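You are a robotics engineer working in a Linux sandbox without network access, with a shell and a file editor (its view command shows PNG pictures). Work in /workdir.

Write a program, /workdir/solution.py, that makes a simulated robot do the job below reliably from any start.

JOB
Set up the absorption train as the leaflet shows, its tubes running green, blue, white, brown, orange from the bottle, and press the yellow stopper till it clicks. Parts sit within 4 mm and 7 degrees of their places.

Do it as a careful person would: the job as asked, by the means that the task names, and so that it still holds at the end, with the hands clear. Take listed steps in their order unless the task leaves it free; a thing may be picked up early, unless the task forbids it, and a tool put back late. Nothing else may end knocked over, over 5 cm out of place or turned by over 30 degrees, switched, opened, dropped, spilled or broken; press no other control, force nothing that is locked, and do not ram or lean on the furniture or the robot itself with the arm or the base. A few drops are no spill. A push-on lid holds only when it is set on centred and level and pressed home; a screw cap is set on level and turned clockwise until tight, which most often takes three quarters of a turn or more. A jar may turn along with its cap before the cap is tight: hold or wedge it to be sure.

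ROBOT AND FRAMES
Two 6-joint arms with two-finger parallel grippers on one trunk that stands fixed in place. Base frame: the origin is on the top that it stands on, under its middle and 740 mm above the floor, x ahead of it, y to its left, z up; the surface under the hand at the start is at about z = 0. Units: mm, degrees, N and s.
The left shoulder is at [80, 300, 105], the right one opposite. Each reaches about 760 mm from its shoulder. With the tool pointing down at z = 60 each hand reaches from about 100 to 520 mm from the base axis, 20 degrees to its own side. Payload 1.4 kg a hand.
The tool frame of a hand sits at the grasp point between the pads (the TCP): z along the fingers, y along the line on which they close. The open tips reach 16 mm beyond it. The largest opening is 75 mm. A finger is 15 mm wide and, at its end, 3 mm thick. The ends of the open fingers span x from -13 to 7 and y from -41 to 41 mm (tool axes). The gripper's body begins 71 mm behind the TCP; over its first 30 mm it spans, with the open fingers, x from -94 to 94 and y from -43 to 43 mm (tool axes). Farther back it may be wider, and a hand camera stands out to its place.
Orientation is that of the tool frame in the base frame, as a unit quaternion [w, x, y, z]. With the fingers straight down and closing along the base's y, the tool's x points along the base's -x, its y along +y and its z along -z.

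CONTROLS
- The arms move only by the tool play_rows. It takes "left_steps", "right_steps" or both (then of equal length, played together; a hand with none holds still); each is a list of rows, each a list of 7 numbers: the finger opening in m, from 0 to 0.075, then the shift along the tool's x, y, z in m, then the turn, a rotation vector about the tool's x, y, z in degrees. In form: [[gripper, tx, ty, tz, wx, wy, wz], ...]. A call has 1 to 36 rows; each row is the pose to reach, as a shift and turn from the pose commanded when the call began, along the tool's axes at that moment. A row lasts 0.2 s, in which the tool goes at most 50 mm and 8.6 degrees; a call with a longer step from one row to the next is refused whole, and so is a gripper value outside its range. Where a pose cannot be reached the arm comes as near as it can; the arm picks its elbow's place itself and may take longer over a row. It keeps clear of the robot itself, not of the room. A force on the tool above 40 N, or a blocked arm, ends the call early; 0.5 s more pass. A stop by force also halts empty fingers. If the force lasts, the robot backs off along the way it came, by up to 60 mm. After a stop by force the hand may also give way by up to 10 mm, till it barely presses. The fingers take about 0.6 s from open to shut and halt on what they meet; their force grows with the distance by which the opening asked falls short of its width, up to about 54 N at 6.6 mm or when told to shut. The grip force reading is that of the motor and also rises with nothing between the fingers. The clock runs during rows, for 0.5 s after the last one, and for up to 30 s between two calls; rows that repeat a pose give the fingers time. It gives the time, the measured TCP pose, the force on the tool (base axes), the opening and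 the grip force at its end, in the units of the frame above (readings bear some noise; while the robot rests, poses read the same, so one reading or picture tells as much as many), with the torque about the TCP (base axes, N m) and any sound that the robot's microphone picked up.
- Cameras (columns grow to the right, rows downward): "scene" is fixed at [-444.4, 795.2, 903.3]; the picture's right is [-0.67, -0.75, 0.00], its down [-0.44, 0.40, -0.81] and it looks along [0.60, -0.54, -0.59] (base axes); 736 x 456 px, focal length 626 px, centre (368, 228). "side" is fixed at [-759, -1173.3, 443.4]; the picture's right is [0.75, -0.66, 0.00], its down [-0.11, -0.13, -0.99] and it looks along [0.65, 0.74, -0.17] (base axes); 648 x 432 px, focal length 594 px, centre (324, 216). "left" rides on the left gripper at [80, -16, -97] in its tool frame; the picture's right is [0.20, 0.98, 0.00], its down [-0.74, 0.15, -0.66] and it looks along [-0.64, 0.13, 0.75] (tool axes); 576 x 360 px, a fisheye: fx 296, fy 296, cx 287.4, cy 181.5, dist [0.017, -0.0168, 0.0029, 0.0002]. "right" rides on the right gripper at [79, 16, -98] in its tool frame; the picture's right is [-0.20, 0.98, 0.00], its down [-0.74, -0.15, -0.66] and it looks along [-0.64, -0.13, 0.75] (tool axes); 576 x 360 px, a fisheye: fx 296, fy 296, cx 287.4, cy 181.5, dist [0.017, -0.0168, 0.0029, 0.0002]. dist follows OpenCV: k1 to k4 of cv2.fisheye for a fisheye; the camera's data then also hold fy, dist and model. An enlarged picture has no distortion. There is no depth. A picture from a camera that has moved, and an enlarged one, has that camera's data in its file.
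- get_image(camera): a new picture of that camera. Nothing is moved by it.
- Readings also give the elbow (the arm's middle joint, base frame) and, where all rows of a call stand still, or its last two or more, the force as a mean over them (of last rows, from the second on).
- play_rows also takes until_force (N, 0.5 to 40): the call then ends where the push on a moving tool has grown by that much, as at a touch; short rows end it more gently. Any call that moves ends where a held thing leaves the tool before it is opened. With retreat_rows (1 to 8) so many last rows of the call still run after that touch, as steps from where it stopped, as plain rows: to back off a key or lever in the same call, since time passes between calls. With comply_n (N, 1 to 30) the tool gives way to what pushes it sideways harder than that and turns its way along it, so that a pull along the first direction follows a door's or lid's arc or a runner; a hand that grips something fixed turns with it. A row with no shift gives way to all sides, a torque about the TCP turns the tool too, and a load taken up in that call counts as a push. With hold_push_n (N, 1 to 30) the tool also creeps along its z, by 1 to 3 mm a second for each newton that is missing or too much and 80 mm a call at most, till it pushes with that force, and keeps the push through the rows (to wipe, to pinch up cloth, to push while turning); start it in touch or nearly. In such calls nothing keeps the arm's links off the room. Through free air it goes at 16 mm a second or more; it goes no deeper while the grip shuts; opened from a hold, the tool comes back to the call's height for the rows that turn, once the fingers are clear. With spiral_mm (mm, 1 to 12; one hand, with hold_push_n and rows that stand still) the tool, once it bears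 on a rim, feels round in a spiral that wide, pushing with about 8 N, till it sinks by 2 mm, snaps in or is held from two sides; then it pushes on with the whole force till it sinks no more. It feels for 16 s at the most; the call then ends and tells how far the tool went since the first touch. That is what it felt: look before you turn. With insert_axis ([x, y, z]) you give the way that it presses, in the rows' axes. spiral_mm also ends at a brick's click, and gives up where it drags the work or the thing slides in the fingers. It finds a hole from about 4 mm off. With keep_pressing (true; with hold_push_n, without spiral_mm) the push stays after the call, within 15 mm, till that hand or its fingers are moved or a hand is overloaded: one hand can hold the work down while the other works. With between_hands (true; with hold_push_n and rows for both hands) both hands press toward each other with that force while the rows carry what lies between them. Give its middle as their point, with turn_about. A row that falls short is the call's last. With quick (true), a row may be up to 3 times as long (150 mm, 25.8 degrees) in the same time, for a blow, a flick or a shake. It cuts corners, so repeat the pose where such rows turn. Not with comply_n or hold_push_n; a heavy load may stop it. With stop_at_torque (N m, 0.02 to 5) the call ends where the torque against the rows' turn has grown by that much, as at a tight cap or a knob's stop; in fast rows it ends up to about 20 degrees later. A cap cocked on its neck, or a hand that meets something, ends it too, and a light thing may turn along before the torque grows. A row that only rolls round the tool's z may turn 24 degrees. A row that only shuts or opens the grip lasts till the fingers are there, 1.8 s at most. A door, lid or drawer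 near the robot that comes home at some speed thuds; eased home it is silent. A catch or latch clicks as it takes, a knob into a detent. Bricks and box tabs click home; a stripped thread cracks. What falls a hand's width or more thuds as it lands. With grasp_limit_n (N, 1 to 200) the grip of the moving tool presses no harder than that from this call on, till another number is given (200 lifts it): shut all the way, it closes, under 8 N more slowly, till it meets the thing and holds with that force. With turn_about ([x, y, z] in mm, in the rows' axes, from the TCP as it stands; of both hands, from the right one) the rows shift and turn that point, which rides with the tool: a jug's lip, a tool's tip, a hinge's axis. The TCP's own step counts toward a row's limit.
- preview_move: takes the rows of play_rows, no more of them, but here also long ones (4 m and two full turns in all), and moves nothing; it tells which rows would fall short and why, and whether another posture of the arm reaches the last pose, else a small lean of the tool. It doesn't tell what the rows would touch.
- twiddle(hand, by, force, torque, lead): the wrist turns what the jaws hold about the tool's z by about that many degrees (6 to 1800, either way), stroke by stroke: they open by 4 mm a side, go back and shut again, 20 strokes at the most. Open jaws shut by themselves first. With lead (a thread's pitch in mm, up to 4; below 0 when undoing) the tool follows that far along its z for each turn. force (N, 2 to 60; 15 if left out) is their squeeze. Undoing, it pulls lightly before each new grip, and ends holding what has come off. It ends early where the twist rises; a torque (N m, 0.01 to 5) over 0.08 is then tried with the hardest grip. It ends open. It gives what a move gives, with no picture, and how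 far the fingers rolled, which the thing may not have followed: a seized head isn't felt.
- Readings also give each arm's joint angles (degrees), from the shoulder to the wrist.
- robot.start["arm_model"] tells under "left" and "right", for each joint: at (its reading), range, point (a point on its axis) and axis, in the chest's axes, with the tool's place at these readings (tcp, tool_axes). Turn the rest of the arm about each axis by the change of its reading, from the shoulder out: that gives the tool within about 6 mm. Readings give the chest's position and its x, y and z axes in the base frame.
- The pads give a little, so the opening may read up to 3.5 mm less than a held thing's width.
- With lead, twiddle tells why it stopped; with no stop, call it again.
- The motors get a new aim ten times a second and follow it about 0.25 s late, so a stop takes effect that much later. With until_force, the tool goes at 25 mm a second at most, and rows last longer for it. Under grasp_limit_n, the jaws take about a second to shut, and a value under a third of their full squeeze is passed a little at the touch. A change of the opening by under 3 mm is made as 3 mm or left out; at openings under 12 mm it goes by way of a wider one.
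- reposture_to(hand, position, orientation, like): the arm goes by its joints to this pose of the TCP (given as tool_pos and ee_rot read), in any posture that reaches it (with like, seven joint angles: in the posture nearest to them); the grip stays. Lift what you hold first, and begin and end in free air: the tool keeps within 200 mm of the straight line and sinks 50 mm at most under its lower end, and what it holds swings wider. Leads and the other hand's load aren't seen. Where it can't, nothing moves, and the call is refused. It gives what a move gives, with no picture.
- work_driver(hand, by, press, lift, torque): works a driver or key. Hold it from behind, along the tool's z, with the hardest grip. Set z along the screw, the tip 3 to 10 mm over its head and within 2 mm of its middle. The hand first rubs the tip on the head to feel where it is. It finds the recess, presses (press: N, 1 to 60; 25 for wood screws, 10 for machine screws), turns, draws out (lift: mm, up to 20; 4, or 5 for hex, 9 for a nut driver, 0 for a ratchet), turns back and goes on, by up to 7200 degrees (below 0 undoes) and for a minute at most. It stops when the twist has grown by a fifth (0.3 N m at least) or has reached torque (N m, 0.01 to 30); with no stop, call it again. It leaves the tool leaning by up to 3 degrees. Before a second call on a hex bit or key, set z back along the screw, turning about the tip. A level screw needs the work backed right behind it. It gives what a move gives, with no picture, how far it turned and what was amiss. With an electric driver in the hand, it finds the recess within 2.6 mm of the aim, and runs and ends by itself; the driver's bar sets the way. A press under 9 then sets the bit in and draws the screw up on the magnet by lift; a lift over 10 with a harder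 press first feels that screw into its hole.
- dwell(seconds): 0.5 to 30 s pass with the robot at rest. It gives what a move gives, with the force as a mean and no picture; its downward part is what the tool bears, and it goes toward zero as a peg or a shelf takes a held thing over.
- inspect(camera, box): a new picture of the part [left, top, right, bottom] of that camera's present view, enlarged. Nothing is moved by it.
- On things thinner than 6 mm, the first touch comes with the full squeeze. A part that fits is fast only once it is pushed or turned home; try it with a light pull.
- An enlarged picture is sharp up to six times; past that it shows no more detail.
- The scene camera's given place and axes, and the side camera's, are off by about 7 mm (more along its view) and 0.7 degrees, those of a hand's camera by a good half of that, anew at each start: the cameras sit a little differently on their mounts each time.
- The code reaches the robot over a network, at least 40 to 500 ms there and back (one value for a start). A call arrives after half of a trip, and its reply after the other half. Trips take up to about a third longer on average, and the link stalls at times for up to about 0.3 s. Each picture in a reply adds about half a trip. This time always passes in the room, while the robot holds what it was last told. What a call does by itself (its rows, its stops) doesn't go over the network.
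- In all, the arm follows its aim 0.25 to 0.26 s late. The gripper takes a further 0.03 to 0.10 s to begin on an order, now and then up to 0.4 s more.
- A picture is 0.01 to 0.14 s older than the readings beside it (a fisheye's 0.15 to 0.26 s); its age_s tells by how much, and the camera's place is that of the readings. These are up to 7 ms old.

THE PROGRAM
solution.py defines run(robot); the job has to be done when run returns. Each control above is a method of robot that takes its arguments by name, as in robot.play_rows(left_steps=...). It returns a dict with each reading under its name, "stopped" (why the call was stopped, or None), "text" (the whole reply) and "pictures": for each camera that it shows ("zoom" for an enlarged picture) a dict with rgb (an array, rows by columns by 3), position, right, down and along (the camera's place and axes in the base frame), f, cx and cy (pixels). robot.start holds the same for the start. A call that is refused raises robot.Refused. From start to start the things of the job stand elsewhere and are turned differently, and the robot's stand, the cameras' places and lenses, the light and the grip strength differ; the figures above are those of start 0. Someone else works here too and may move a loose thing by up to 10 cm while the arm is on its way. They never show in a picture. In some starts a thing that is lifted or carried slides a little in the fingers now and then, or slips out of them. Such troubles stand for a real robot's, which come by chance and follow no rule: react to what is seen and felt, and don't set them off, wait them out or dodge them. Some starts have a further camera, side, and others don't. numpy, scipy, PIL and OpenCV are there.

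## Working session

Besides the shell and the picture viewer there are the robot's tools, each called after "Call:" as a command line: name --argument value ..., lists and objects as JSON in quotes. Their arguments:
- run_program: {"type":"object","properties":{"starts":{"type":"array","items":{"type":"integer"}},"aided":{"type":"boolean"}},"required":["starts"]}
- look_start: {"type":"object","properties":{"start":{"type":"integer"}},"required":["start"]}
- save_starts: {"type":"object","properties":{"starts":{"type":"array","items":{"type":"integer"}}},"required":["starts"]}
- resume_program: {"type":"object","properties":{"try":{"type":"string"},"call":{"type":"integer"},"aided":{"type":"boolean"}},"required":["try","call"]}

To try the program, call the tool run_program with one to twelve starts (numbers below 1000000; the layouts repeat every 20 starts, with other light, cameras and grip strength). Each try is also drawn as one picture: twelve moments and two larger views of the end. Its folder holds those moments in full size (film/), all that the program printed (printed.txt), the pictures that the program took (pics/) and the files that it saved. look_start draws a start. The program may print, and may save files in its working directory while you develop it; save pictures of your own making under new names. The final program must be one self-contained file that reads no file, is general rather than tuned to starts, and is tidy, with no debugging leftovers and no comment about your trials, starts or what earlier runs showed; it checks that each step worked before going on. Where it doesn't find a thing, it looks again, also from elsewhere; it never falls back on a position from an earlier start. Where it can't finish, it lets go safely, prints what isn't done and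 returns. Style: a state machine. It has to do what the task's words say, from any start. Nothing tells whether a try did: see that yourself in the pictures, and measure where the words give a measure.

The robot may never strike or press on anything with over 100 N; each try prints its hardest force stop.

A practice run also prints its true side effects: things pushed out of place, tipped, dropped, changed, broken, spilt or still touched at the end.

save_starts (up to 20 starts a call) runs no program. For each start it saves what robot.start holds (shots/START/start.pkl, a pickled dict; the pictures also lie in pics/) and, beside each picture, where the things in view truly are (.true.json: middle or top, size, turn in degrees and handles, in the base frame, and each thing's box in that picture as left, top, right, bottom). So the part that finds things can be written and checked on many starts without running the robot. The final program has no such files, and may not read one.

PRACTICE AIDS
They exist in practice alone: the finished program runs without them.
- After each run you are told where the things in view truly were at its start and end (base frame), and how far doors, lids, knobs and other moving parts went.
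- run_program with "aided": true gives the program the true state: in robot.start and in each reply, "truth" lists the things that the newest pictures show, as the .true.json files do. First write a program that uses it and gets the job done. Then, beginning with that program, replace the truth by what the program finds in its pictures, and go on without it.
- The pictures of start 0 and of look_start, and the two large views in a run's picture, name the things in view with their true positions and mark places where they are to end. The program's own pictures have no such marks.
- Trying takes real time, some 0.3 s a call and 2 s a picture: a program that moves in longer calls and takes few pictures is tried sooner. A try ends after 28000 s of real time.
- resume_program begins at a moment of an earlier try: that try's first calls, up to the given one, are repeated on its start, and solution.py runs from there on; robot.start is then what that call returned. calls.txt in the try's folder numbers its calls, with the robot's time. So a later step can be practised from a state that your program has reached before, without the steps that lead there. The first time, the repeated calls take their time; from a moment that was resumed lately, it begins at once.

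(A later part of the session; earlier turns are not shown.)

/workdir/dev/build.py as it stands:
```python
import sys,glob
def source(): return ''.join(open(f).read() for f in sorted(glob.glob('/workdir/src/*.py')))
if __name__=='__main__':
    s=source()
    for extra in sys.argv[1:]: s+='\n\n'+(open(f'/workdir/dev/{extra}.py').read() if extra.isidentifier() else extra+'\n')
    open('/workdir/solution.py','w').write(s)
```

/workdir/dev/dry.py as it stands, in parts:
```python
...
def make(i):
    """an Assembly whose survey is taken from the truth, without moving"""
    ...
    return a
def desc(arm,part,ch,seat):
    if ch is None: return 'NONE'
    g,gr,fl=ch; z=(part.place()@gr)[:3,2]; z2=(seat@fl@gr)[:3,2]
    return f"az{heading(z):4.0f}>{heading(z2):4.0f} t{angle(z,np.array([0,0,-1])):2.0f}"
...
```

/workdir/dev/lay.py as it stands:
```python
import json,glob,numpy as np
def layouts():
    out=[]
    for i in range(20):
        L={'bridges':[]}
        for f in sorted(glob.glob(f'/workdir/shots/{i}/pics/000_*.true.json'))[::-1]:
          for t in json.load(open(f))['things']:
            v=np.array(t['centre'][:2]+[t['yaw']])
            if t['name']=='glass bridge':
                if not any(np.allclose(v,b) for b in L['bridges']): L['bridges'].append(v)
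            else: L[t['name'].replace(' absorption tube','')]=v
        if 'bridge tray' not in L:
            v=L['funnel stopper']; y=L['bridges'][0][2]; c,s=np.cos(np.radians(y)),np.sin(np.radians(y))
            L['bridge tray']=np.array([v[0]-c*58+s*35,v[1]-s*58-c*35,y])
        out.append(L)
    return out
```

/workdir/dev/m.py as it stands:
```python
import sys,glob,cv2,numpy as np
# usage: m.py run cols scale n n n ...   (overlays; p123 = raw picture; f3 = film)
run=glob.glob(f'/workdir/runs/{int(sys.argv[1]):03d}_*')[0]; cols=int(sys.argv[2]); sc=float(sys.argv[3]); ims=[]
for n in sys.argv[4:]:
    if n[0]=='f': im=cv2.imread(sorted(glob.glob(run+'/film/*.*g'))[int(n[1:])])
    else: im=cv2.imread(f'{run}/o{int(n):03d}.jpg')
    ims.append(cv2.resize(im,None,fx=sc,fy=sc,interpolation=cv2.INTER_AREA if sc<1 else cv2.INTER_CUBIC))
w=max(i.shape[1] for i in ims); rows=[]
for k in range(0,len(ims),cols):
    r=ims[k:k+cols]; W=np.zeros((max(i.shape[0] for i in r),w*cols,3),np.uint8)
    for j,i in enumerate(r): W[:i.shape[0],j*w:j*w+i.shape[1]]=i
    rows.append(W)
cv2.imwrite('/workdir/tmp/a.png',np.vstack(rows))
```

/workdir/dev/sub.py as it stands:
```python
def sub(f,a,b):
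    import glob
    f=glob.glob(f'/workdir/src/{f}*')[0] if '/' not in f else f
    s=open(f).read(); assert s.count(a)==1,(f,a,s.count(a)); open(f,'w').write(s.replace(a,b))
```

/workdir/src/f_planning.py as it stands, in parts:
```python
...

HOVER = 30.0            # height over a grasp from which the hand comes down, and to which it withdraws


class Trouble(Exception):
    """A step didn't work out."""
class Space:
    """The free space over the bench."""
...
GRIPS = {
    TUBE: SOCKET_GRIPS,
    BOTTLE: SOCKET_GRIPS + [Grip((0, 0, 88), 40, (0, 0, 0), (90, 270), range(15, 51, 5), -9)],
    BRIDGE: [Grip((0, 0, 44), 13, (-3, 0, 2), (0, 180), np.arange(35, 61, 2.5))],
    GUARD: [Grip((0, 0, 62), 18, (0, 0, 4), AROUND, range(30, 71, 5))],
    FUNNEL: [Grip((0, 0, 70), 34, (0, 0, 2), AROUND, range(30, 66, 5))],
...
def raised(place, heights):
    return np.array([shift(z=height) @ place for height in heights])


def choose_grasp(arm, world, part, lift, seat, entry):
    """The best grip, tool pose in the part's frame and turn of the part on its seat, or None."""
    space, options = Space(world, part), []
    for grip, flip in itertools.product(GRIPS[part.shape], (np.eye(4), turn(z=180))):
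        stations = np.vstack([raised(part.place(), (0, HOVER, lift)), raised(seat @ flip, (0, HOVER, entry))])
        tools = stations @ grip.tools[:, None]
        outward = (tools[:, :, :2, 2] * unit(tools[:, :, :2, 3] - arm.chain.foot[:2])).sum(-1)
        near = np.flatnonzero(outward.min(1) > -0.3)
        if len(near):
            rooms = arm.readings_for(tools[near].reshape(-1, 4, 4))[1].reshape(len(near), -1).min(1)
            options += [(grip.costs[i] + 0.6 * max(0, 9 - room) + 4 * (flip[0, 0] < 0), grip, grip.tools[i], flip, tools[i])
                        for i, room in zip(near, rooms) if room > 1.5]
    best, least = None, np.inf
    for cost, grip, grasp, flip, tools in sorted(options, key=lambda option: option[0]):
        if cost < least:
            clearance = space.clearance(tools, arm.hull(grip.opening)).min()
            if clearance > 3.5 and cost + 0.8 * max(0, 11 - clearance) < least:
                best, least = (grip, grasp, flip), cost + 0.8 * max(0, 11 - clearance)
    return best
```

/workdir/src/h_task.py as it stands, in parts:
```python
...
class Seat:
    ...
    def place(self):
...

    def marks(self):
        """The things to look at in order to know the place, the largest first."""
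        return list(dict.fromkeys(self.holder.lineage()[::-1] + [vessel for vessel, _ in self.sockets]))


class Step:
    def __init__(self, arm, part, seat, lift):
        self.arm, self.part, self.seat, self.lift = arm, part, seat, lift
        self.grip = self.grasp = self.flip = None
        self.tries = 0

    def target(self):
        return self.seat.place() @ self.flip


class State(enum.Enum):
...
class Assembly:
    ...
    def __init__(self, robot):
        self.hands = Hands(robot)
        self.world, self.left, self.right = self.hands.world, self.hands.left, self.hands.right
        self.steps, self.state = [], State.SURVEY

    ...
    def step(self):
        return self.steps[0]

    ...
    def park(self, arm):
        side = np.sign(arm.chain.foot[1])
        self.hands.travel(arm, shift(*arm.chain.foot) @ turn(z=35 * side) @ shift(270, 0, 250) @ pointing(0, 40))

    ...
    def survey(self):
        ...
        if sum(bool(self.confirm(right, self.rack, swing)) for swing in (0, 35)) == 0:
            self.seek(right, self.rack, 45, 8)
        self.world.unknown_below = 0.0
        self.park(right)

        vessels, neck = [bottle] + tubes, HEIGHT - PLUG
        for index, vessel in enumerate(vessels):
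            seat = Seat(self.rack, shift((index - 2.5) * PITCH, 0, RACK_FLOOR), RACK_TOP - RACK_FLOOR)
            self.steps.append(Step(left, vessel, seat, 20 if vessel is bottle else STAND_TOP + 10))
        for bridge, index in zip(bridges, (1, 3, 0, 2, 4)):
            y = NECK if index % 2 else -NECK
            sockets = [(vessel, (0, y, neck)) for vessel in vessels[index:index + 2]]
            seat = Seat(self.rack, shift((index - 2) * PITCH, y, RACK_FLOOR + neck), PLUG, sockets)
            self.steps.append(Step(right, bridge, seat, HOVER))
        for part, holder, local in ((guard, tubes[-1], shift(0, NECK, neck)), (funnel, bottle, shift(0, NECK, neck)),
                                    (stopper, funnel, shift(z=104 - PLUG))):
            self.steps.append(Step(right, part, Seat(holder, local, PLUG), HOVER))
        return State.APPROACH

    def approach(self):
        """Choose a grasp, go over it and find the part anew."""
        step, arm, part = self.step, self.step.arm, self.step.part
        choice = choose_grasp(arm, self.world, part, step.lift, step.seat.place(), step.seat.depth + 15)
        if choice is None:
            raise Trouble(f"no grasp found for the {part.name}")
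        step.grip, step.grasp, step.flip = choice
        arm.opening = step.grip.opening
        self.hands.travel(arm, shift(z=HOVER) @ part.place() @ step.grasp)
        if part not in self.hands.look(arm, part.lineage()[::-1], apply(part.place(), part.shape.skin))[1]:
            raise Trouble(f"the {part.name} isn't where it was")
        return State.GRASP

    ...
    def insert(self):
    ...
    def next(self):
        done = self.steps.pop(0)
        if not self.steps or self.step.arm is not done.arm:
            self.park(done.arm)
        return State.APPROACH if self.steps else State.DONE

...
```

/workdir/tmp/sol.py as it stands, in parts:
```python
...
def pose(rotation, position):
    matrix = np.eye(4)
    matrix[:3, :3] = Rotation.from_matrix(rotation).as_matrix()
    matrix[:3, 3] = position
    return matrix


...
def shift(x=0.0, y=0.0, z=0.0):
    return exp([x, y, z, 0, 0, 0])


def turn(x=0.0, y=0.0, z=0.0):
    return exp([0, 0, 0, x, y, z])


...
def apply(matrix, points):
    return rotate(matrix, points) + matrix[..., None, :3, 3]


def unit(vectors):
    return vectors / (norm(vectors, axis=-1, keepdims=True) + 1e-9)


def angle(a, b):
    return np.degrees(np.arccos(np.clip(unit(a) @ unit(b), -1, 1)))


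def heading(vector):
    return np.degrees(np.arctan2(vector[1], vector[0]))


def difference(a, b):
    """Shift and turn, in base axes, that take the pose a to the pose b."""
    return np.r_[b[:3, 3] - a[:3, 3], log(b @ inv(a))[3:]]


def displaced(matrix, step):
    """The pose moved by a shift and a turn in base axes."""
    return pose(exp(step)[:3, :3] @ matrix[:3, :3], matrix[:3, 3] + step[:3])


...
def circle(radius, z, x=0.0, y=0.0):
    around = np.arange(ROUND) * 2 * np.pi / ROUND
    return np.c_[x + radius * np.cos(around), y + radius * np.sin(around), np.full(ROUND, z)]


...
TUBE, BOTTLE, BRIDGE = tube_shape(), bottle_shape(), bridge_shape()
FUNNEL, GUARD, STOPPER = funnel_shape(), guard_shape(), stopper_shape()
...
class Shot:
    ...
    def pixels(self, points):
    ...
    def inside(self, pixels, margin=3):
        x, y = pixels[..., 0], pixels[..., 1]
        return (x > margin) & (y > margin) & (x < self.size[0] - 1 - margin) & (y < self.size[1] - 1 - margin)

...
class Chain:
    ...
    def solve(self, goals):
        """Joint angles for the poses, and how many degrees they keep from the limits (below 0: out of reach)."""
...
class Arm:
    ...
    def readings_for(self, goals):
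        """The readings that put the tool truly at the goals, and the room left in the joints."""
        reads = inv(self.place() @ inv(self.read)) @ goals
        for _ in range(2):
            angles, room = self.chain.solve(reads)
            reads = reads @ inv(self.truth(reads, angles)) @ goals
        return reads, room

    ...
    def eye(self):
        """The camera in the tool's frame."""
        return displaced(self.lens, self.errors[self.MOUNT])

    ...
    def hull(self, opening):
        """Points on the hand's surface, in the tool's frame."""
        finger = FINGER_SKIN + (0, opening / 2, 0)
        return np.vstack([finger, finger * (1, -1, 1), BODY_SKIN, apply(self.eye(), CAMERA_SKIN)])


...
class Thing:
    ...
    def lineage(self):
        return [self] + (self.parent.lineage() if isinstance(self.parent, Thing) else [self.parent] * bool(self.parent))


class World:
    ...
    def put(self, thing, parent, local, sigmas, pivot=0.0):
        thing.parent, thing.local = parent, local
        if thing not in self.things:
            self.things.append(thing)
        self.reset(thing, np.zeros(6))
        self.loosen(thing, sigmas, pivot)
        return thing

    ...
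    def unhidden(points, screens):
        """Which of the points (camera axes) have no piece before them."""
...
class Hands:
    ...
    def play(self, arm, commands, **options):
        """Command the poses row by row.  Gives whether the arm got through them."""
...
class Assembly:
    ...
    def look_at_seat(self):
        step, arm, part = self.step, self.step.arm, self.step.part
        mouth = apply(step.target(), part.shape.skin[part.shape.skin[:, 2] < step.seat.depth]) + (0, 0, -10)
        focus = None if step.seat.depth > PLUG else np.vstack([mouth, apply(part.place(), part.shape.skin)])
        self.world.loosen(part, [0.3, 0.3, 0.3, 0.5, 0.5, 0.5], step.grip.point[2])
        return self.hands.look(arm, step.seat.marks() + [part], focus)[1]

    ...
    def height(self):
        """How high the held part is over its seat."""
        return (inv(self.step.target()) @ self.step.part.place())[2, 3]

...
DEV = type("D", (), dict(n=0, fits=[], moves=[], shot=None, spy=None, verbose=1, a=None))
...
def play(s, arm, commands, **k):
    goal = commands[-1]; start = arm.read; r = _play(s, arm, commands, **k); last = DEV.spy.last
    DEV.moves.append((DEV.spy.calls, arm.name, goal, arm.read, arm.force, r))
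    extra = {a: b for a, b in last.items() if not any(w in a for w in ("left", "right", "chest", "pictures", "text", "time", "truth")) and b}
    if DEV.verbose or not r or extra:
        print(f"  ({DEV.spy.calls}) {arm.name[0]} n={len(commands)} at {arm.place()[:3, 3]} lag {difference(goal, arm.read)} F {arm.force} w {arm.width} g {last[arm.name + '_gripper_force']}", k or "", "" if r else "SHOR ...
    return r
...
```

View /workdir/tmp/a.png

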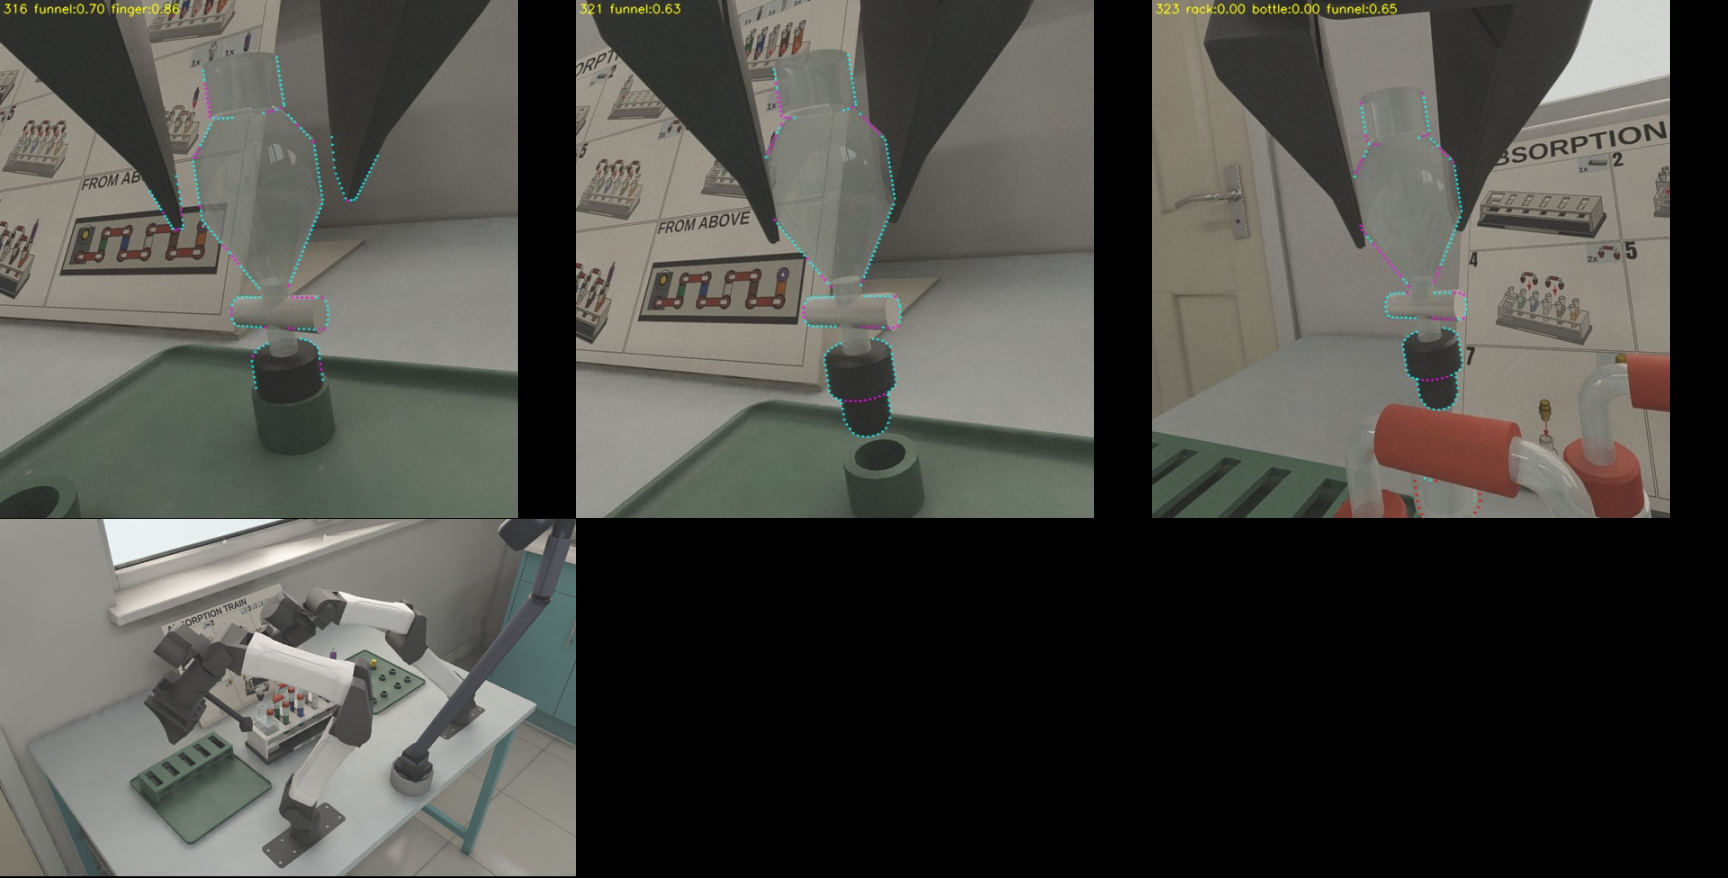

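```bash
cd /workdir; python3 - <<'E'
import sys,re; sys.path.insert(0,'dev')
from sub import sub
s=open('src/f_planning.py').read()
i=s.index('def choose_grasp')
s=s[:i]+'''def hidden_share(arm, world, tool, points):
    """The share of the points (base frame) that the arm's camera can't see from this tool pose."""
    back = inv(tool @ arm.eye())
    screens = [(back @ thing.place(), [piece for piece in thing.shape.pieces if piece.hides]) for thing in world.things]
    points = apply(back, points)
    return 1 - (world.unhidden(points, screens) & arm.fisheye.inside(arm.fisheye.pixels(points))).mean()


class Grasp:
    """An arm, a grip, the tool's pose in the part's frame, and the part's turn on its seat."""

    def __init__(self, arm, grip, tool, flip, cost):
        self.arm, self.grip, self.tool, self.flip, self.cost = arm, grip, tool, flip, cost


def choose_grasp(world, part, lift, seat, usual):
    """The best grasp that is in reach and clear at both ends and keeps the seat in view, or None."""
    space, options = Space(world, part), []
    for arm, grip, half_turns in itertools.product(world.arms, GRIPS[part.shape], (0, 1)):
        flip = turn(z=180 * half_turns)
        stations = np.vstack([raised(part.place(), (0, HOVER, lift)),
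                              raised(seat.place() @ flip, (0, HOVER, seat.depth + ENTRY))])
        tools = stations @ grip.tools[:, None]
        outward = (tools[:, :, :2, 2] * unit(tools[:, :, :2, 3] - arm.chain.foot[:2])).sum(-1)
        near = np.flatnonzero(outward.min(1) > -0.3)
        if len(near):
            rooms = arm.readings_for(tools[near].reshape(-1, 4, 4))[1].reshape(len(near), -1).min(1)
            costs = grip.costs[near] + 0.6 * np.maximum(0, 9 - rooms) + 4 * half_turns + 2 * (arm is not usual)
            options += [(Grasp(arm, grip, grip.tools[i], flip, cost), tools[i])
                        for i, room, cost in zip(near, rooms, costs) if room > 1.5]
    best = None
    for grasp, tools in sorted(options, key=lambda option: option[0].cost):
        if best and grasp.cost > best.cost:
            break
        clearance = space.clearance(tools, grasp.arm.hull(grasp.grip.opening)).min()
        if clearance > 3.5:
            grasp.cost += 0.8 * max(0, 11 - clearance) + 10 * hidden_share(grasp.arm, world, tools[-1], seat.rims())
            best = grasp if best is None or grasp.cost < best.cost else best
    return best


'''
s=s.replace('''to which it withdraws
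''','''to which it withdraws
ENTRY = 15.0            # height over a seat's mouth to which a part is carried
''')
open('src/f_planning.py','w').write(s)
s=open('src/h_task.py').read()
s=s.replace('''    def marks(self):
        """The things to look at in order to know the place, the largest first."""
        return list(dict.fromkeys(self.holder.lineage()[::-1] + [vessel for vessel, _ in self.sockets]))
''','''    def rims(self):
        """Points just over the mouth or mouths."""
        spots = [vessel.place() @ shift(*point) for vessel, point in self.sockets] or [self.place()]
        return np.vstack([apply(spot, circle(9, self.depth + 1)) for spot in spots])

    def marks(self):
        """The things to look at in order to know the place, the largest first."""
        return list(dict.fromkeys(self.holder.lineage()[::-1] + [vessel for vessel, _ in self.sockets]))
''')
s=s.replace('''    def __init__(self, arm, part, seat, lift):
        self.arm, self.part, self.seat, self.lift = arm, part, seat, lift
        self.grip = self.grasp = self.flip = None
        self.tries = 0

    def target(self):
        return self.seat.place() @ self.flip
''','''    def __init__(self, part, seat, lift):
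        self.part, self.seat, self.lift = part, seat, lift
        self.arm = self.grip = self.grasp = self.flip = None
        self.tries = 0

    def target(self):
        return self.seat.place() @ self.flip
''')
s=s.replace('Step(left, ','Step(').replace('Step(right, ','Step(')
s=s.replace('''        step, arm, part = self.step, self.step.arm, self.step.part
        choice = choose_grasp(arm, self.world, part, step.lift, step.seat.place(), step.seat.depth + 15)
        if choice is None:
            raise Trouble(f"no grasp found for the {part.name}")
        step.grip, step.grasp, step.flip = choice
''','''        step, part = self.step, self.step.part
        choice = choose_grasp(self.world, part, step.lift, step.seat, self.arm)
        if choice is None:
            raise Trouble(f"no grasp found for the {part.name}")
        step.arm, step.grip, step.grasp, step.flip = choice.arm, choice.grip, choice.tool, choice.flip
        if step.arm is not self.arm:
            self.park(self.arm)
        self.arm = arm = step.arm
''')
s=s.replace('''        done = self.steps.pop(0)
        if not self.steps or self.step.arm is not done.arm:
            self.park(done.arm)
''','''        self.steps.pop(0)
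        if not self.steps:
            self.park(self.arm)
''')
s=s.replace('self.steps, self.state = [], State.SURVEY','self.steps, self.state, self.arm = [], State.SURVEY, self.left')
s=s.replace("step.seat.depth + 15","step.seat.depth + ENTRY")
open('src/h_task.py','w').write(s)
s=open('dev/dry.py').read()
s=s[:s.index('def desc')]+'''def desc(part,g,seat):
    if g is None: return 'NONE'
    z=(part.place()@g.tool)[:3,2]; z2=(seat@g.flip@g.tool)[:3,2]
    return f"{g.arm.name[0]}{heading(z):4.0f}>{heading(z2):3.0f} t{angle(z,np.array([0,0,-1])):2.0f} c{g.cost:2.0f}"
if __name__=='__main__':
  for i in map(int,sys.argv[1:]) if len(sys.argv)>1 else range(20):
    a=make(i); out=[]
    for st in a.steps:
        if st.part.shape in (GUARD,FUNNEL,STOPPER,BRIDGE):
            g=choose_grasp(a.world,st.part,st.lift,st.seat,a.arm); a.arm=g.arm if g else a.arm
            out.append(st.part.name[:1]+':'+desc(st.part,g,st.seat.place()))
        a.world.put(st.part,st.seat.holder,st.seat.local,np.ones(6))
    print(f'{i:2d}',' | '.join(out),flush=True)
'''
open('dev/dry.py','w').write(s)
E
time python3 dev/dry.py
```

```text
 0 b:r  90> 88 t35 c 9 | b:r  90> 88 t35 c 4 | b:r  90> 88 t38 c 4 | b:r  90> 88 t35 c 4 | b:r  90> 88 t35 c 4 | g:r  15> 13 t30 c 3 | f:r  60> 58 t50 c11 | s:r  60> 58 t55 c 6
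 1 b:r -88> 86 t35 c10 | b:r  92> 86 t35 c 5 | b:r  92> 86 t38 c 4 | b:r  92> 86 t35 c 4 | b:r  92> 86 t35 c 4 | g:r  17> 11 t30 c 3 | f:r  62> 56 t50 c10 | s:r  62> 56 t55 c 6
 2 b:r  90> 88 t35 c 9 | b:r  90> 88 t35 c 4 | b:r  90> 88 t35 c 4 | b:r  90> 88 t35 c 4 | b:r  90> 88 t35 c 4 | g:r  15> 13 t30 c 3 | f:r  68> 66 t45 c 7 | s:r  60> 58 t53 c 6
 3 b:r -90> 87 t35 c10 | b:r  90> 87 t35 c 7 | b:r  90> 87 t35 c 4 | b:r  90> 87 t35 c 4 | b:r  90> 87 t35 c 4 | g:r  15> 12 t30 c 3 | f:r  60> 57 t45 c 7 | s:r  60> 57 t50 c 6
 4 b:r -90> 90 t35 c10 | b:r  90> 90 t35 c 7 | b:r  90> 90 t35 c 4 | b:r  90> 90 t35 c 4 | b:r  90> 90 t35 c 4 | g:r  15> 15 t30 c 3 | f:r  60> 60 t40 c 4 | s:r  60> 60 t48 c 5
 5 b:r -90> 88 t35 c10 | b:r -90> 88 t35 c 8 | b:r  90> 88 t35 c 4 | b:r  90> 88 t35 c 4 | b:r  90> 88 t35 c 4 | g:r  15> 13 t30 c 3 | f:r  53> 50 t35 c 4 | s:r  60> 58 t43 c 5
 6 b:l -90>-94 t38 c 4 | b:l -90>-94 t40 c 5 | b:r  90> 86 t38 c 6 | b:r  90> 86 t35 c 4 | b:r  90> 86 t35 c 4 | g:r  15> 11 t30 c 3 | f:l -60>-64 t35 c 6 | s:l -45>-49 t43 c 5
 7 b:r  90> 84 t43 c 6 | b:r  90> 84 t35 c 4 | b:r  90> 84 t50 c 6 | b:r  90> 84 t35 c 4 | b:r  90> 84 t35 c 4 | g:r  23> 16 t30 c 3 | f:l -37>-43 t30 c 5 | s:l -22>-29 t40 c 5
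 8 b:r -90> 94 t35 c10 | b:r -90> 94 t35 c 8 | b:l -90>-86 t40 c 6 | b:r  90> 94 t35 c 9 | b:r  90> 94 t35 c 4 | g:r  15> 19 t30 c 3 | f:r  45> 49 t30 c 3 | s:r  60> 64 t35 c 4
 9 b:r  88> 89 t48 c 7 | b:r  88> 89 t35 c 4 | b:r  88> 89 t50 c 6 | b:r  88> 89 t35 c 4 | b:r  88> 89 t35 c 4 | g:r  13> 14 t30 c 3 | f:l -54>-54 t35 c 6 | s:l -39>-38 t40 c 5
10 b:r  90> 94 t35 c 9 | b:r  90> 94 t35 c 4 | b:r  90> 94 t35 c 4 | b:r  90> 94 t35 c 4 | b:r  90> 94 t35 c 4 | g:r  15> 19 t30 c 3 | f:r  60> 64 t45 c 8 | s:r  60> 64 t53 c 6
11 b:r  90> 94 t43 c 6 | b:r  90> 94 t35 c 4 | b:r  90> 94 t48 c 5 | b:r  90> 94 t35 c 4 | b:r  90> 94 t35 c 4 | g:r  15> 19 t30 c 3 | f:l -37>-33 t30 c 5 | s:l -22>-19 t40 c 5
12 b:l -90>-90 t38 c 4 | b:r  90> 90 t35 c 6 | b:r  90> 90 t43 c 4 | b:r  90> 90 t35 c 4 | b:r  90> 90 t35 c 4 | g:r  15> 15 t30 c 3 | f:l -68>-68 t40 c 6 | s:l -52>-52 t48 c 5
13 b:r  90> 92 t35 c 9 | b:r  90> 92 t35 c 4 | b:r  90> 92 t35 c 4 | b:r  90> 92 t35 c 4 | b:r  90> 92 t35 c 4 | g:r  15> 17 t30 c 3 | f:r  68> 70 t45 c 7 | s:r  60> 62 t50 c 6
14 b:r  90> 88 t35 c 9 | b:r  90> 88 t35 c 4 | b:r  90> 88 t38 c 4 | b:r  90> 88 t35 c 4 | b:r  90> 88 t35 c 4 | g:r  15> 13 t30 c 3 | f:r  68> 66 t50 c10 | s:r  60> 58 t55 c 6
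15 b:r  90> 96 t35 c 9 | b:r  90> 96 t35 c 4 | b:r  90> 96 t38 c 4 | b:r  90> 96 t35 c 4 | b:r  90> 96 t35 c 4 | g:r  15> 21 t30 c 3 | f:r  68> 74 t45 c 8 | s:r  60> 66 t53 c 6
16 b:r  90> 88 t50 c 7 | b:r  90> 88 t35 c 4 | b:r  90> 88 t55 c 8 | b:r  90> 88 t35 c 4 | b:r  90> 88 t35 c 4 | g:r  23> 21 t30 c 3 | f:l -45>-47 t35 c 6 | s:l -30>-32 t40 c 5
17 b:r -90> 94 t35 c10 | b:r -90> 94 t35 c 8 | b:r  90> 94 t35 c 4 | b:r  90> 94 t35 c 4 | b:r  90> 94 t35 c 4 | g:r  15> 19 t30 c 3 | f:r  53> 56 t35 c 4 | s:r  60> 64 t40 c 5
18 b:r  90> 90 t35 c 9 | b:r  90> 90 t35 c 4 | b:r  90> 90 t35 c 4 | b:r  90> 90 t35 c 4 | b:r  90> 90 t35 c 4 | g:r  15> 15 t30 c 3 | f:r  68> 68 t45 c 7 | s:r  60> 60 t53 c 6
19 b:r  91> 91 t35 c 6 | b:r  91> 91 t35 c 4 | b:r  91> 91 t35 c 4 | b:r  91> 91 t35 c 4 | b:r  91> 91 t35 c 4 | g:r  16> 16 t30 c 3 | f:r  68> 68 t45 c 7 | s:r  61> 61 t53 c 6
real	0m52.964s
user	0m53.348s
sys	0m0.168s
```

```bash
cd /workdir; cp src/f_planning.py tmp/f_bak.py; sed -i 's/GRIPS\[part.shape\], (0, 1))/GRIPS[part.shape], (0,))/' src/f_planning.py; python3 dev/dry.py 1 3 4 5 8 17 | cut -c1-140; cp tmp/f_bak.py src/f_planning.py;  python3 dev/build.py tail "RESUME='/workdir/runs/014_start0/state311.pkl'" "STOP_AT=lambda a,n: n=='release' and a.step.part.shape is STOPPER" "Assembly.arm=property(lambda s:s.__dict__.get('_arm',s.right),lambda s,v:s.__dict__.update(_arm=v))"
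```

```text
 1 b:NONE | b:r  92> 86 t35 c 7 | b:r  92> 86 t38 c 4 | b:r  92> 86 t35 c 4 | b:r  92> 86 t35 c 4 | g:r  17> 11 t30 c 3 | f:r  62> 56 t50 c1
 3 b:NONE | b:r  90> 87 t35 c 9 | b:r  90> 87 t35 c 4 | b:r  90> 87 t35 c 4 | b:r  90> 87 t35 c 4 | g:r  15> 12 t30 c 3 | f:r  60> 57 t45 c 
 4 b:NONE | b:r  90> 90 t35 c 9 | b:r  90> 90 t35 c 4 | b:r  90> 90 t35 c 4 | b:r  90> 90 t35 c 4 | g:r  15> 15 t30 c 3 | f:r  60> 60 t40 c 
 5 b:NONE | b:NONE | b:r  90> 88 t35 c 6 | b:r  90> 88 t35 c 4 | b:r  90> 88 t35 c 4 | g:r  15> 13 t30 c 3 | f:r  53> 50 t35 c 4 | s:r  60> 
 8 b:NONE | b:NONE | b:l -90>-86 t40 c 4 | b:r  90> 94 t35 c 9 | b:r  90> 94 t35 c 4 | g:r  15> 19 t30 c 3 | f:r  45> 49 t30 c 3 | s:r  60> 
17 b:NONE | b:NONE | b:l -90>-86 t35 c 4 | b:r  90> 94 t35 c 6 | b:r  90> 94 t35 c 4 | g:r  15> 19 t30 c 3 | f:r  53> 56 t35 c 4 | s:r  60> 
```

Call:
resume_program --try "014_start0" --call 311

```text
start 0: the program ran to its end; ended at 593 s after 45 calls; force stops 0; side effects: at bung is still touched; picture: runs/016_start0/film.png
truly, at the start (base frame, mm): absorption rack middle [319.0, 65.0, 41.0], turned -92.0 degrees; two-necked bottle middle [265.0, 389.0, 64.0], turned -88.0 degrees; green absorption tube middle [388.0, 348.0, 63.0], turned -88.0 degrees; blue absorption tube middle [382.0, 486.0, 63.0], turned -88.0 degrees; white absorption tube middle [390.0, 302.0, 63.0], turned -88.0 degrees; brown absorption tube middle [384.0, 440.0, 63.0], turned -88.0 degrees; orange absorption tube middle [386.0, 394.0, 63.0], turned -88.0 degrees; glass bridge middle [270.0, -202.0, 30.0], turned -90.0 degrees; glass bridge middle [270.0, -318.0, 30.0], turned -90.0 degrees; glass bridge middle [330.0, -202.0, 30.0], turned -90.0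 degrees; glass bridge middle [330.0, -318.0, 30.0], turned -90.0 degrees; glass bridge middle [390.0, -202.0, 30.0], turned -90.0 degrees; guard tube middle [450.0, -310.0, 49.0], turned -90.0 degrees; dropping funnel middle [450.0, -210.0, 57.0], turned -90.0 degrees; funnel stopper middle [390.0, -318.0, 21.0], turned 90.0 degrees; bridge tray middle [355.0, -260.0, 9.0], turned -90.0 degrees
truly, at the end (base frame, mm): absorption rack middle [319.0, 65.0, 41.0], turned -92.0 degrees; two-necked bottle middle [324.0, 190.0, 77.0], turned -92.0 degrees; green absorption tube middle [322.0, 140.0, 76.0], turned -93.0 degrees; blue absorption tube middle [320.0, 90.0, 76.0], turned -92.0 degrees; white absorption tube middle [318.0, 40.0, 76.0], turned -92.0 degrees; brown absorption tube middle [316.0, -10.0, 76.0], turned -92.0 degrees; orange absorption tube middle [314.0, -60.0, 76.0], turned -92.0 degrees; glass bridge middle [304.0, 166.0, 150.0], turned -92.0 degrees; glass bridge middle [341.0, 114.0, 150.0], turned 88.0 degrees; glass bridge middle [301.0, 66.0, 150.0], turned -92.0 degrees; guard tube middle [334.0, -59.0, 169.0], turned -91.0 degrees; dropping funnel middle [343.0, 191.0, 177.0], turned -91.0 degrees; funnel stopper middle [343.0, 192.0, 234.0], turned 85.0 degrees; absorption tube tray middle [335.0, 392.0, 27.0], turned -88.0 degrees; absorption train leaflet middle [605.0, 60.0, 133.0], turned -90.0 degrees
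funnel 0.73 d=[-0.1 -0.5 -0.2 -0.6 -0.6 -0.9]
funnel placed [-0.4  0.1 -0.2 -0.6  0.6 -0.9]
== next funnel call 340 t=561.2
== approach stopper call 340 t=561.2
  (341) r n=24 at [ 376.2 -331.6   67.3] lag [-1.2 -0.8 -0.1 -0.   0.1  0.2] F [ 0.2  0.3 -0.2] w 31.8 g 0.1   
    [342] r tray 0.66 d=[ 0.9 -0.2 -0.8 -0.2 -0.  -0.1]
    [342] r stopper 0.88 d=[ 0.5 -0.3 -0.1 -0.4 -1.   0. ]
   grasp az 59 tilt 54 point [ 0.  0. 27.]
== grasp stopper call 342 t=570.7
  (343) r n=3 at [ 378.  -331.1   39.5] lag [-0.4 -0.1  1.1  0.4 -0.3  0. ] F [-1.6  0.5 -1.1] w 31.8 g 0.1   
    [344] r stopper 0.62 d=[-0.9 -0.6 -0.3  0.1  0.1  0. ]
    [344] r fingers 0.72 d=[-0.  0.  0.  0.  0.  0.]
  (345) r n=3 at [ 378.7 -332.    39.6] lag [-0.4 -0.3  0.9  0.2 -0.2  0. ] F [-0.2  0.1  0.6] w 17.1 g 53.7 {'grasp_limit_n': 50}  
== lift stopper call 345 t=575.7
  (346) r n=3 at [ 377.9 -329.9   65.8] lag [-1.3  1.7 -2.8  0.5  0.1 -0.1] F [ 0.4 -1.2 -3.2] w 17.1 g 54.0   
    [347] r stopper 0.66 d=[-0.4  1.4  0.8 -0.   1.4  2.4]
== carry stopper call 347 t=577.2
  (348) r n=23 at [343.7 179.  279.6] lag [ 1.3  0.3  0.5  0.5 -0.1  0.2] F [-0.3 -1.8 -0.9] w 17.1 g 54.0   
    [349] r rack 0.00 d=[ 0. -0. -0.  0. -0. -0.]
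    [349] r bottle 0.00 d=[-0.  0.  0. -0.  0. -0.]
    [349] r funnel 0.83 d=[-1.3 -0.9  1.1  0.1  0.5 -0.1]
    [349] r stopper 0.66 d=[ 0.1  0.  -0.   0.1 -0.  -0.1]
== insert stopper call 349 t=583.8
  (350) r n=1 at [342.2 179.4 269. ] lag [ 1.5  1.  -6.6 -0.7  0.2  0.2] F [2.4 5.3 2.4] w 17.1 g 54.1   
    [351] r rack 0.00 d=[-0.  0.  0.  0. -0.  0.]
    [351] r bottle 0.00 d=[-0.  0.  0.  0.  0. -0.]
    [351] r funnel 0.82 d=[-0.2  0.1  1.1  0.1  0.2 -0.1]
    [351] r stopper 0.62 d=[ 0.  -0.1  0.   0.   0.   0.1]
  (352) r n=1 at [341.5 179.1 267.4] lag [ 1.5  0.8 -3.6 -0.7  0.1  0.1] F [2.6 3.6 2.1] w 17.1 g 54.5   
  (353) r n=1 at [341.1 178.4 266.5] lag [ 1.3  0.2 -3.7 -0.7  0.   0.1] F [1.3 1.1 1.5] w 17.1 g 54.4   
  (354) r n=4 at [340.3 179.  252.9] lag [ 0.5  0.2 -2.4 -0.3  0.   0.1] F [1.9 4.1 2.4] w 17.1 g 54.2   
1.7831866695277938
  (355) r n=2 at [340.9 180.5 253.1] lag [ 0.8  1.5  6.2  1.  -0.8 -0. ] F [3.  6.  4.6] w 17.1 g 53.9   
2.191087371652827
    [356] r rack 0.00 d=[ 0.  0.  0.  0.  0. -0.]
    [356] r bottle 0.00 d=[ 0.  0. -0. -0. -0. -0.]
    [356] r funnel 0.75 d=[-1.8  0.8  0.5  0.2 -0.4 -0. ]
    [356] r stopper 0.50 d=[ 0.2 -0.2 -0.1 -0.6 -0.5 -0.1]
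1.5684838274263768
== release stopper call 356 t=592.5
real 9.655675168
```

```bash
cd /workdir; python3 dev/m.py 16 3 0.9 342 344 347 349 351 356; grep -n "" runs/016_start0/printed.txt | sed -n 1,60p | cut -c1-150
```

```text
1:== approach funnel call 311 t=0
2:  (312) r n=18 at [ 440.9 -218.5  111.3] lag [-3.4 -0.4  4.7  0.5  0.3  0.3] F [-0.7  0.9  1.2] w 49.7 g 0.1   
3:    [313] r tray 0.95 d=[ 0.4  0.6 -0.  -0.2 -0.1 -0. ]
4:    [313] r funnel 0.61 d=[ 1.  -0.6 -0.3 -0.1 -0.3 -0. ]
5:   grasp az 66 tilt 50 point [ 0.  0. 70.]
6:== grasp funnel call 313 t=524.4
7:  (314) r n=1 at [ 442.9 -220.   106.9] lag [-2.9 -0.9  4.   0.2  0.2 -0.2] F [ 0.4 -0.6  1.3] w 49.7 g 0.0   
8:  (315) r n=3 at [ 446.3 -220.5   76.7] lag [-0.  -1.6  4.5  0.1 -0.1 -0. ] F [ 0.3 -0.7  0.3] w 49.7 g 0.0   
9:    [316] r funnel 0.54 d=[-0.5 -0.1 -0.7 -0.  -0.1 -0. ]
10:    [316] r fingers 0.92 d=[-0.  0.  0.  0.  0.  0.]
11:  (317) r n=1 at [ 445.1 -219.5   74.5] lag [ 0.6 -1.5  2.8  0.1 -0.2  0.2] F [-0.3 -0.2  1.9] w 49.7 g 0.0   
12:  (318) r n=1 at [ 444.3 -220.4   73.6] lag [ 0.8 -2.5  0.9  0.1 -0.1  0.2] F [ 1.4 -0.7 -0.9] w 49.7 g 0.0   
13:  (319) r n=1 at [ 442.7 -218.8   74.3] lag [-0.4 -1.6  0.   0.2  0.  -0.1] F [-2.  -1.5  0.1] w 49.7 g 0.0   
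14:  (320) r n=1 at [ 442.6 -219.    74.3] lag [-1.  -1.6 -1.   0.3  0.  -0.2] F [ 0.9 -0.9  0.2] w 49.7 g 0.1   
15:  (321) r n=1 at [ 443.1 -220.4   74.9] lag [-1.1 -2.8 -1.4  0.3 -0.1 -0.3] F [-3.7  0.7 -1.5] w 49.7 g 0.1   
16:  (322) r n=3 at [ 442.9 -219.2   75.7] lag [-1.4 -1.6 -0.6  0.3  0.1 -0.2] F [-1.1 -0.8 -0.1] w 32.5 g 54.0 {'grasp_limit_n': 50}  
17:== lift funnel call 322 t=536.4
18:  (323) r n=3 at [ 442.1 -218.8  101.8] lag [-1.8 -2.  -5.   0.1  0.5 -0.3] F [ 3.3  0.  -1.1] w 32.5 g 53.6   
19:    [324] r funnel 0.69 d=[-0.1  0.6 -0.7  0.5  0.2 -0.7]
20:== carry funnel call 324 t=537.9
21:  (325) r n=19 at [345.9 181.  227.5] lag [-0.8 -4.1  1.1 -0.   0.1  0.4] F [-0.1 -0.5  0.2] w 32.5 g 54.0   
22:    [326] r rack 0.00 d=[ 0. -0.  0.  0. -0. -0.]
23:    [326] r bottle 0.93 d=[-0.4 -0.8  0.7 -0.1  0.   0. ]
24:    [326] r funnel 0.69 d=[-0.  -0.   0.  -0.  -0.  -0.5]
25:== insert funnel call 326 t=544.3
26:  (327) r n=1 at [346.2 182.7 218.1] lag [ 0.  -3.3 -2.6 -0.6  0.2  0.3] F [1.9 3.3 2.9] w 32.5 g 53.6   
27:    [328] r rack 0.00 d=[-0.  0.  0. -0. -0.  0.]
28:    [328] r bottle 0.92 d=[-0.2 -1.1  0.7 -0.2 -0.  -0.1]
29:    [328] r funnel 0.70 d=[-0.   0.  -0.  -0.  -0.  -0.1]
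30:  (329) r n=1 at [346.9 182.1 204.7] lag [ 1.5 -3.7 -8.5 -1.3  0.6  0.1] F [-2.5 -2.7 -1.8] w 32.5 g 53.5   
31:  (330) r n=1 at [344.5 183.8 210.3] lag [ 0.3 -2.4 -7.  -1.3  0.6 -0. ] F [1.6 1.8 0.4] w 32.5 g 54.4   
32:  (331) r n=1 at [346.  183.6 210.8] lag [ 1.4 -1.9 -7.  -1.2  0.5 -0.1] F [2.7 4.3 1. ] w 32.5 g 54.3   
33:  (332) r n=1 at [343.9 183.4 210.6] lag [-0.2 -1.5 -7.4 -1.3  0.6 -0.1] F [1.2 2.6 0.4] w 32.5 g 53.5   
34:  (333) r n=1 at [344.8 182.9 210.1] lag [-0.1 -1.5 -8.3 -1.3  0.7 -0.1] F [-1.4 -2.1 -2.9] w 32.5 g 53.5   
35:  (334) r n=4 at [345.5 182.9 196.6] lag [ 0.5 -1.4 -7.5 -1.2  0.6 -0.2] F [1.4 2.8 1.5] w 32.5 g 53.9   
36:0.5094594447263177
37:  (335) r n=2 at [344.4 182.5 196.7] lag [-0.7 -2.1  0.7 -0.4  0.2 -0.3] F [2.  2.  2.5] w 32.5 g 53.8   
38:0.6469707256276394
39:    [336] r rack 0.87 d=[ 0.1  0.4  0.   0.  -0.  -0. ]
40:    [336] r bottle 0.82 d=[-0.7 -0.4  0.4 -0.1  0.1  0. ]
41:    [336] r funnel 0.64 d=[ 0.3 -0.5  0.  -0.7 -0.4  0.1]
42:0.34145138260524277
43:== release funnel call 336 t=556.0
44:  (337) r n=1 at [343.1 182.1 196.8] lag [-1.  -1.6 -5.4 -0.9  0.5 -0.1] F [2.5 3.8 1.2] w 32.5 g 53.7   
45:  (338) r n=3 at [343.7 181.9 196.3] lag [-0.4 -1.8 -5.9 -0.9  0.5 -0.1] F [-0.5  0.2  0.8] w 49.7 g 0.1   
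46:  (339) r n=2 at [343.4 180.9 229.5] lag [-0.2 -1.3  2.9  0.4 -0.1  0. ] F [-2.7 -4.5 -3.4] w 49.7 g 0.1   
47:== check funnel call 339 t=561.2
48:    [340] r rack 0.00 d=[ 0.  0. -0.  0.  0.  0.]
49:    [340] r bottle 0.86 d=[ 0.3 -0.5 -0.3 -0.1 -0.   0. ]
50:    [340] r funnel 0.73 d=[-0.1 -0.5 -0.2 -0.6 -0.6 -0.9]
51:funnel placed [-0.4  0.1 -0.2 -0.6  0.6 -0.9]
52:== next funnel call 340 t=561.2
53:== approach stopper call 340 t=561.2
54:  (341) r n=24 at [ 376.2 -331.6   67.3] lag [-1.2 -0.8 -0.1 -0.   0.1  0.2] F [ 0.2  0.3 -0.2] w 31.8 g 0.1   
55:    [342] r tray 0.66 d=[ 0.9 -0.2 -0.8 -0.2 -0.  -0.1]
56:    [342] r stopper 0.88 d=[ 0.5 -0.3 -0.1 -0.4 -1.   0. ]
57:   grasp az 59 tilt 54 point [ 0.  0. 27.]
58:== grasp stopper call 342 t=570.7
59:  (343) r n=3 at [ 378.  -331.1   39.5] lag [-0.4 -0.1  1.1  0.4 -0.3  0. ] F [-1.6  0.5 -1.1] w 31.8 g 0.1   
60:    [344] r stopper 0.62 d=[-0.9 -0.6 -0.3  0.1  0.1  0. ]
```

View /workdir/tmp/a.png

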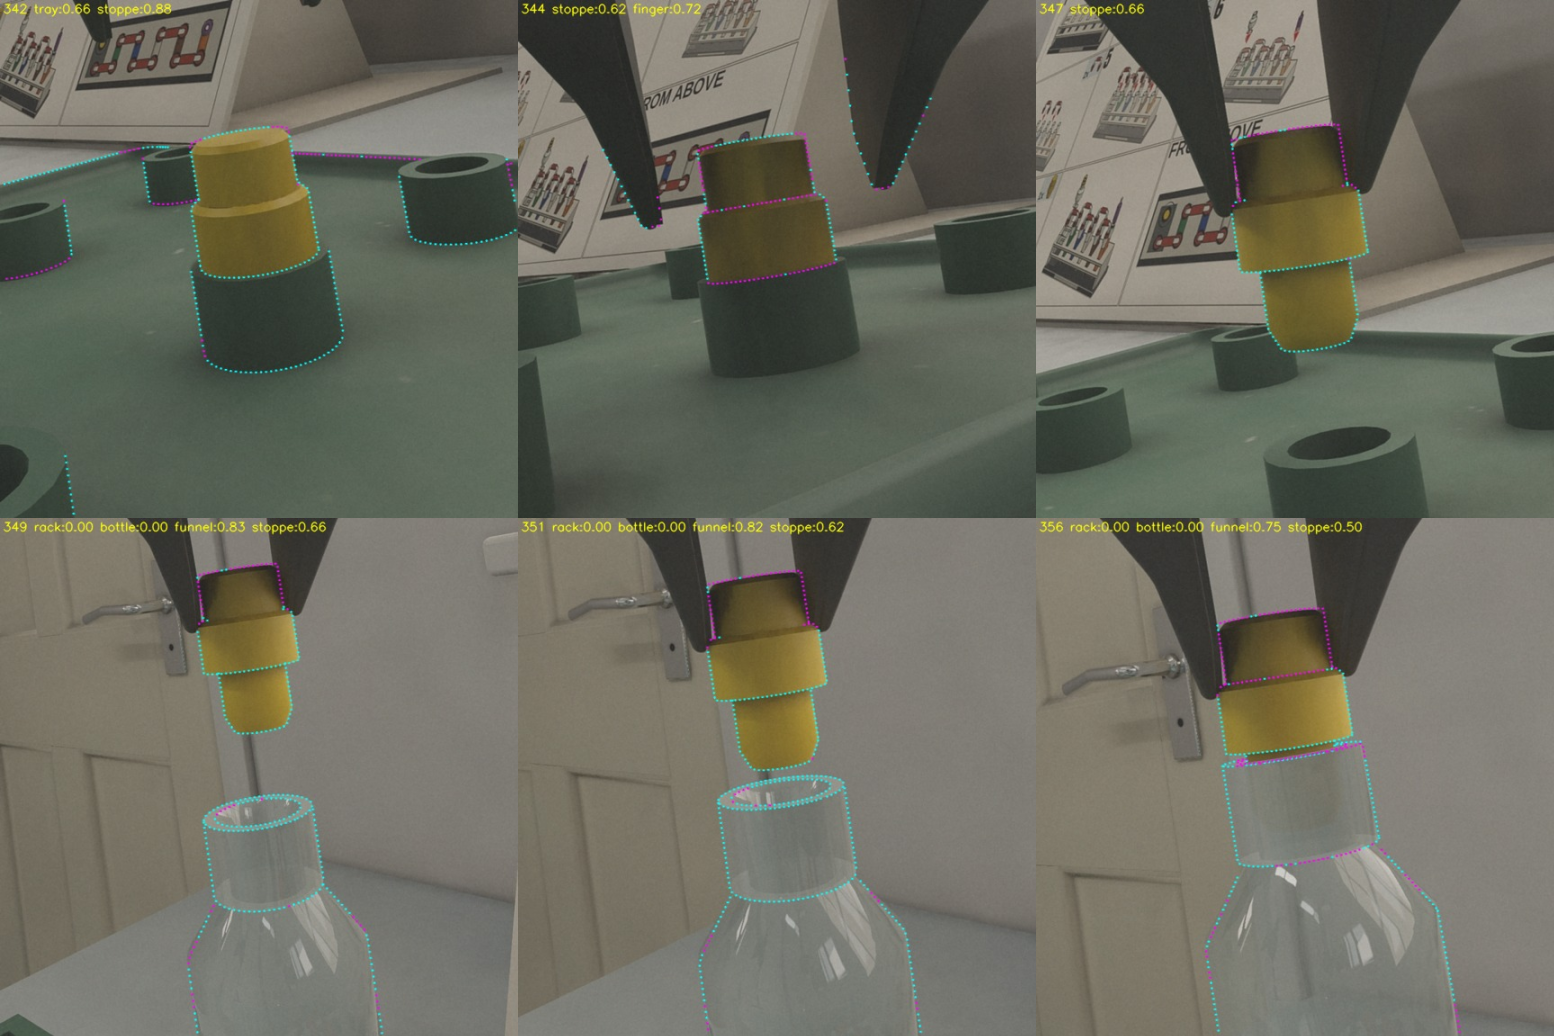

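```bash
cd /workdir; cat > dev/exp.py <<'E'
RESUME='/workdir/runs/016_start0/state356.pkl'
def experiment(a):
    arm=a.step.arm; H=a.hands; r0=arm.read.copy(); log_=[]
    for k in range(9):
        miss=difference(arm.read,r0); miss[2]=-6; miss[:2]*=0.7; miss[3:]*=0.7
        H.play(arm,[displaced(arm.command,miss)]*2)
        print(k,difference(r0,arm.read),arm.force,DEV.spy.last[arm.name+'_torque'], 'dq',(arm.chain.solve(arm.command[None])[0][0]-arm.chain.solve(arm.read[None])[0][0]))
        if 'lick' in H.heard: print(H.heard); print({k:v for k,v in DEV.spy.last.items() if k!='text'}); break
    a.look_at_seat(); print(a.height())
E
python3 dev/build.py tail exp
```

```text
(no output)
```

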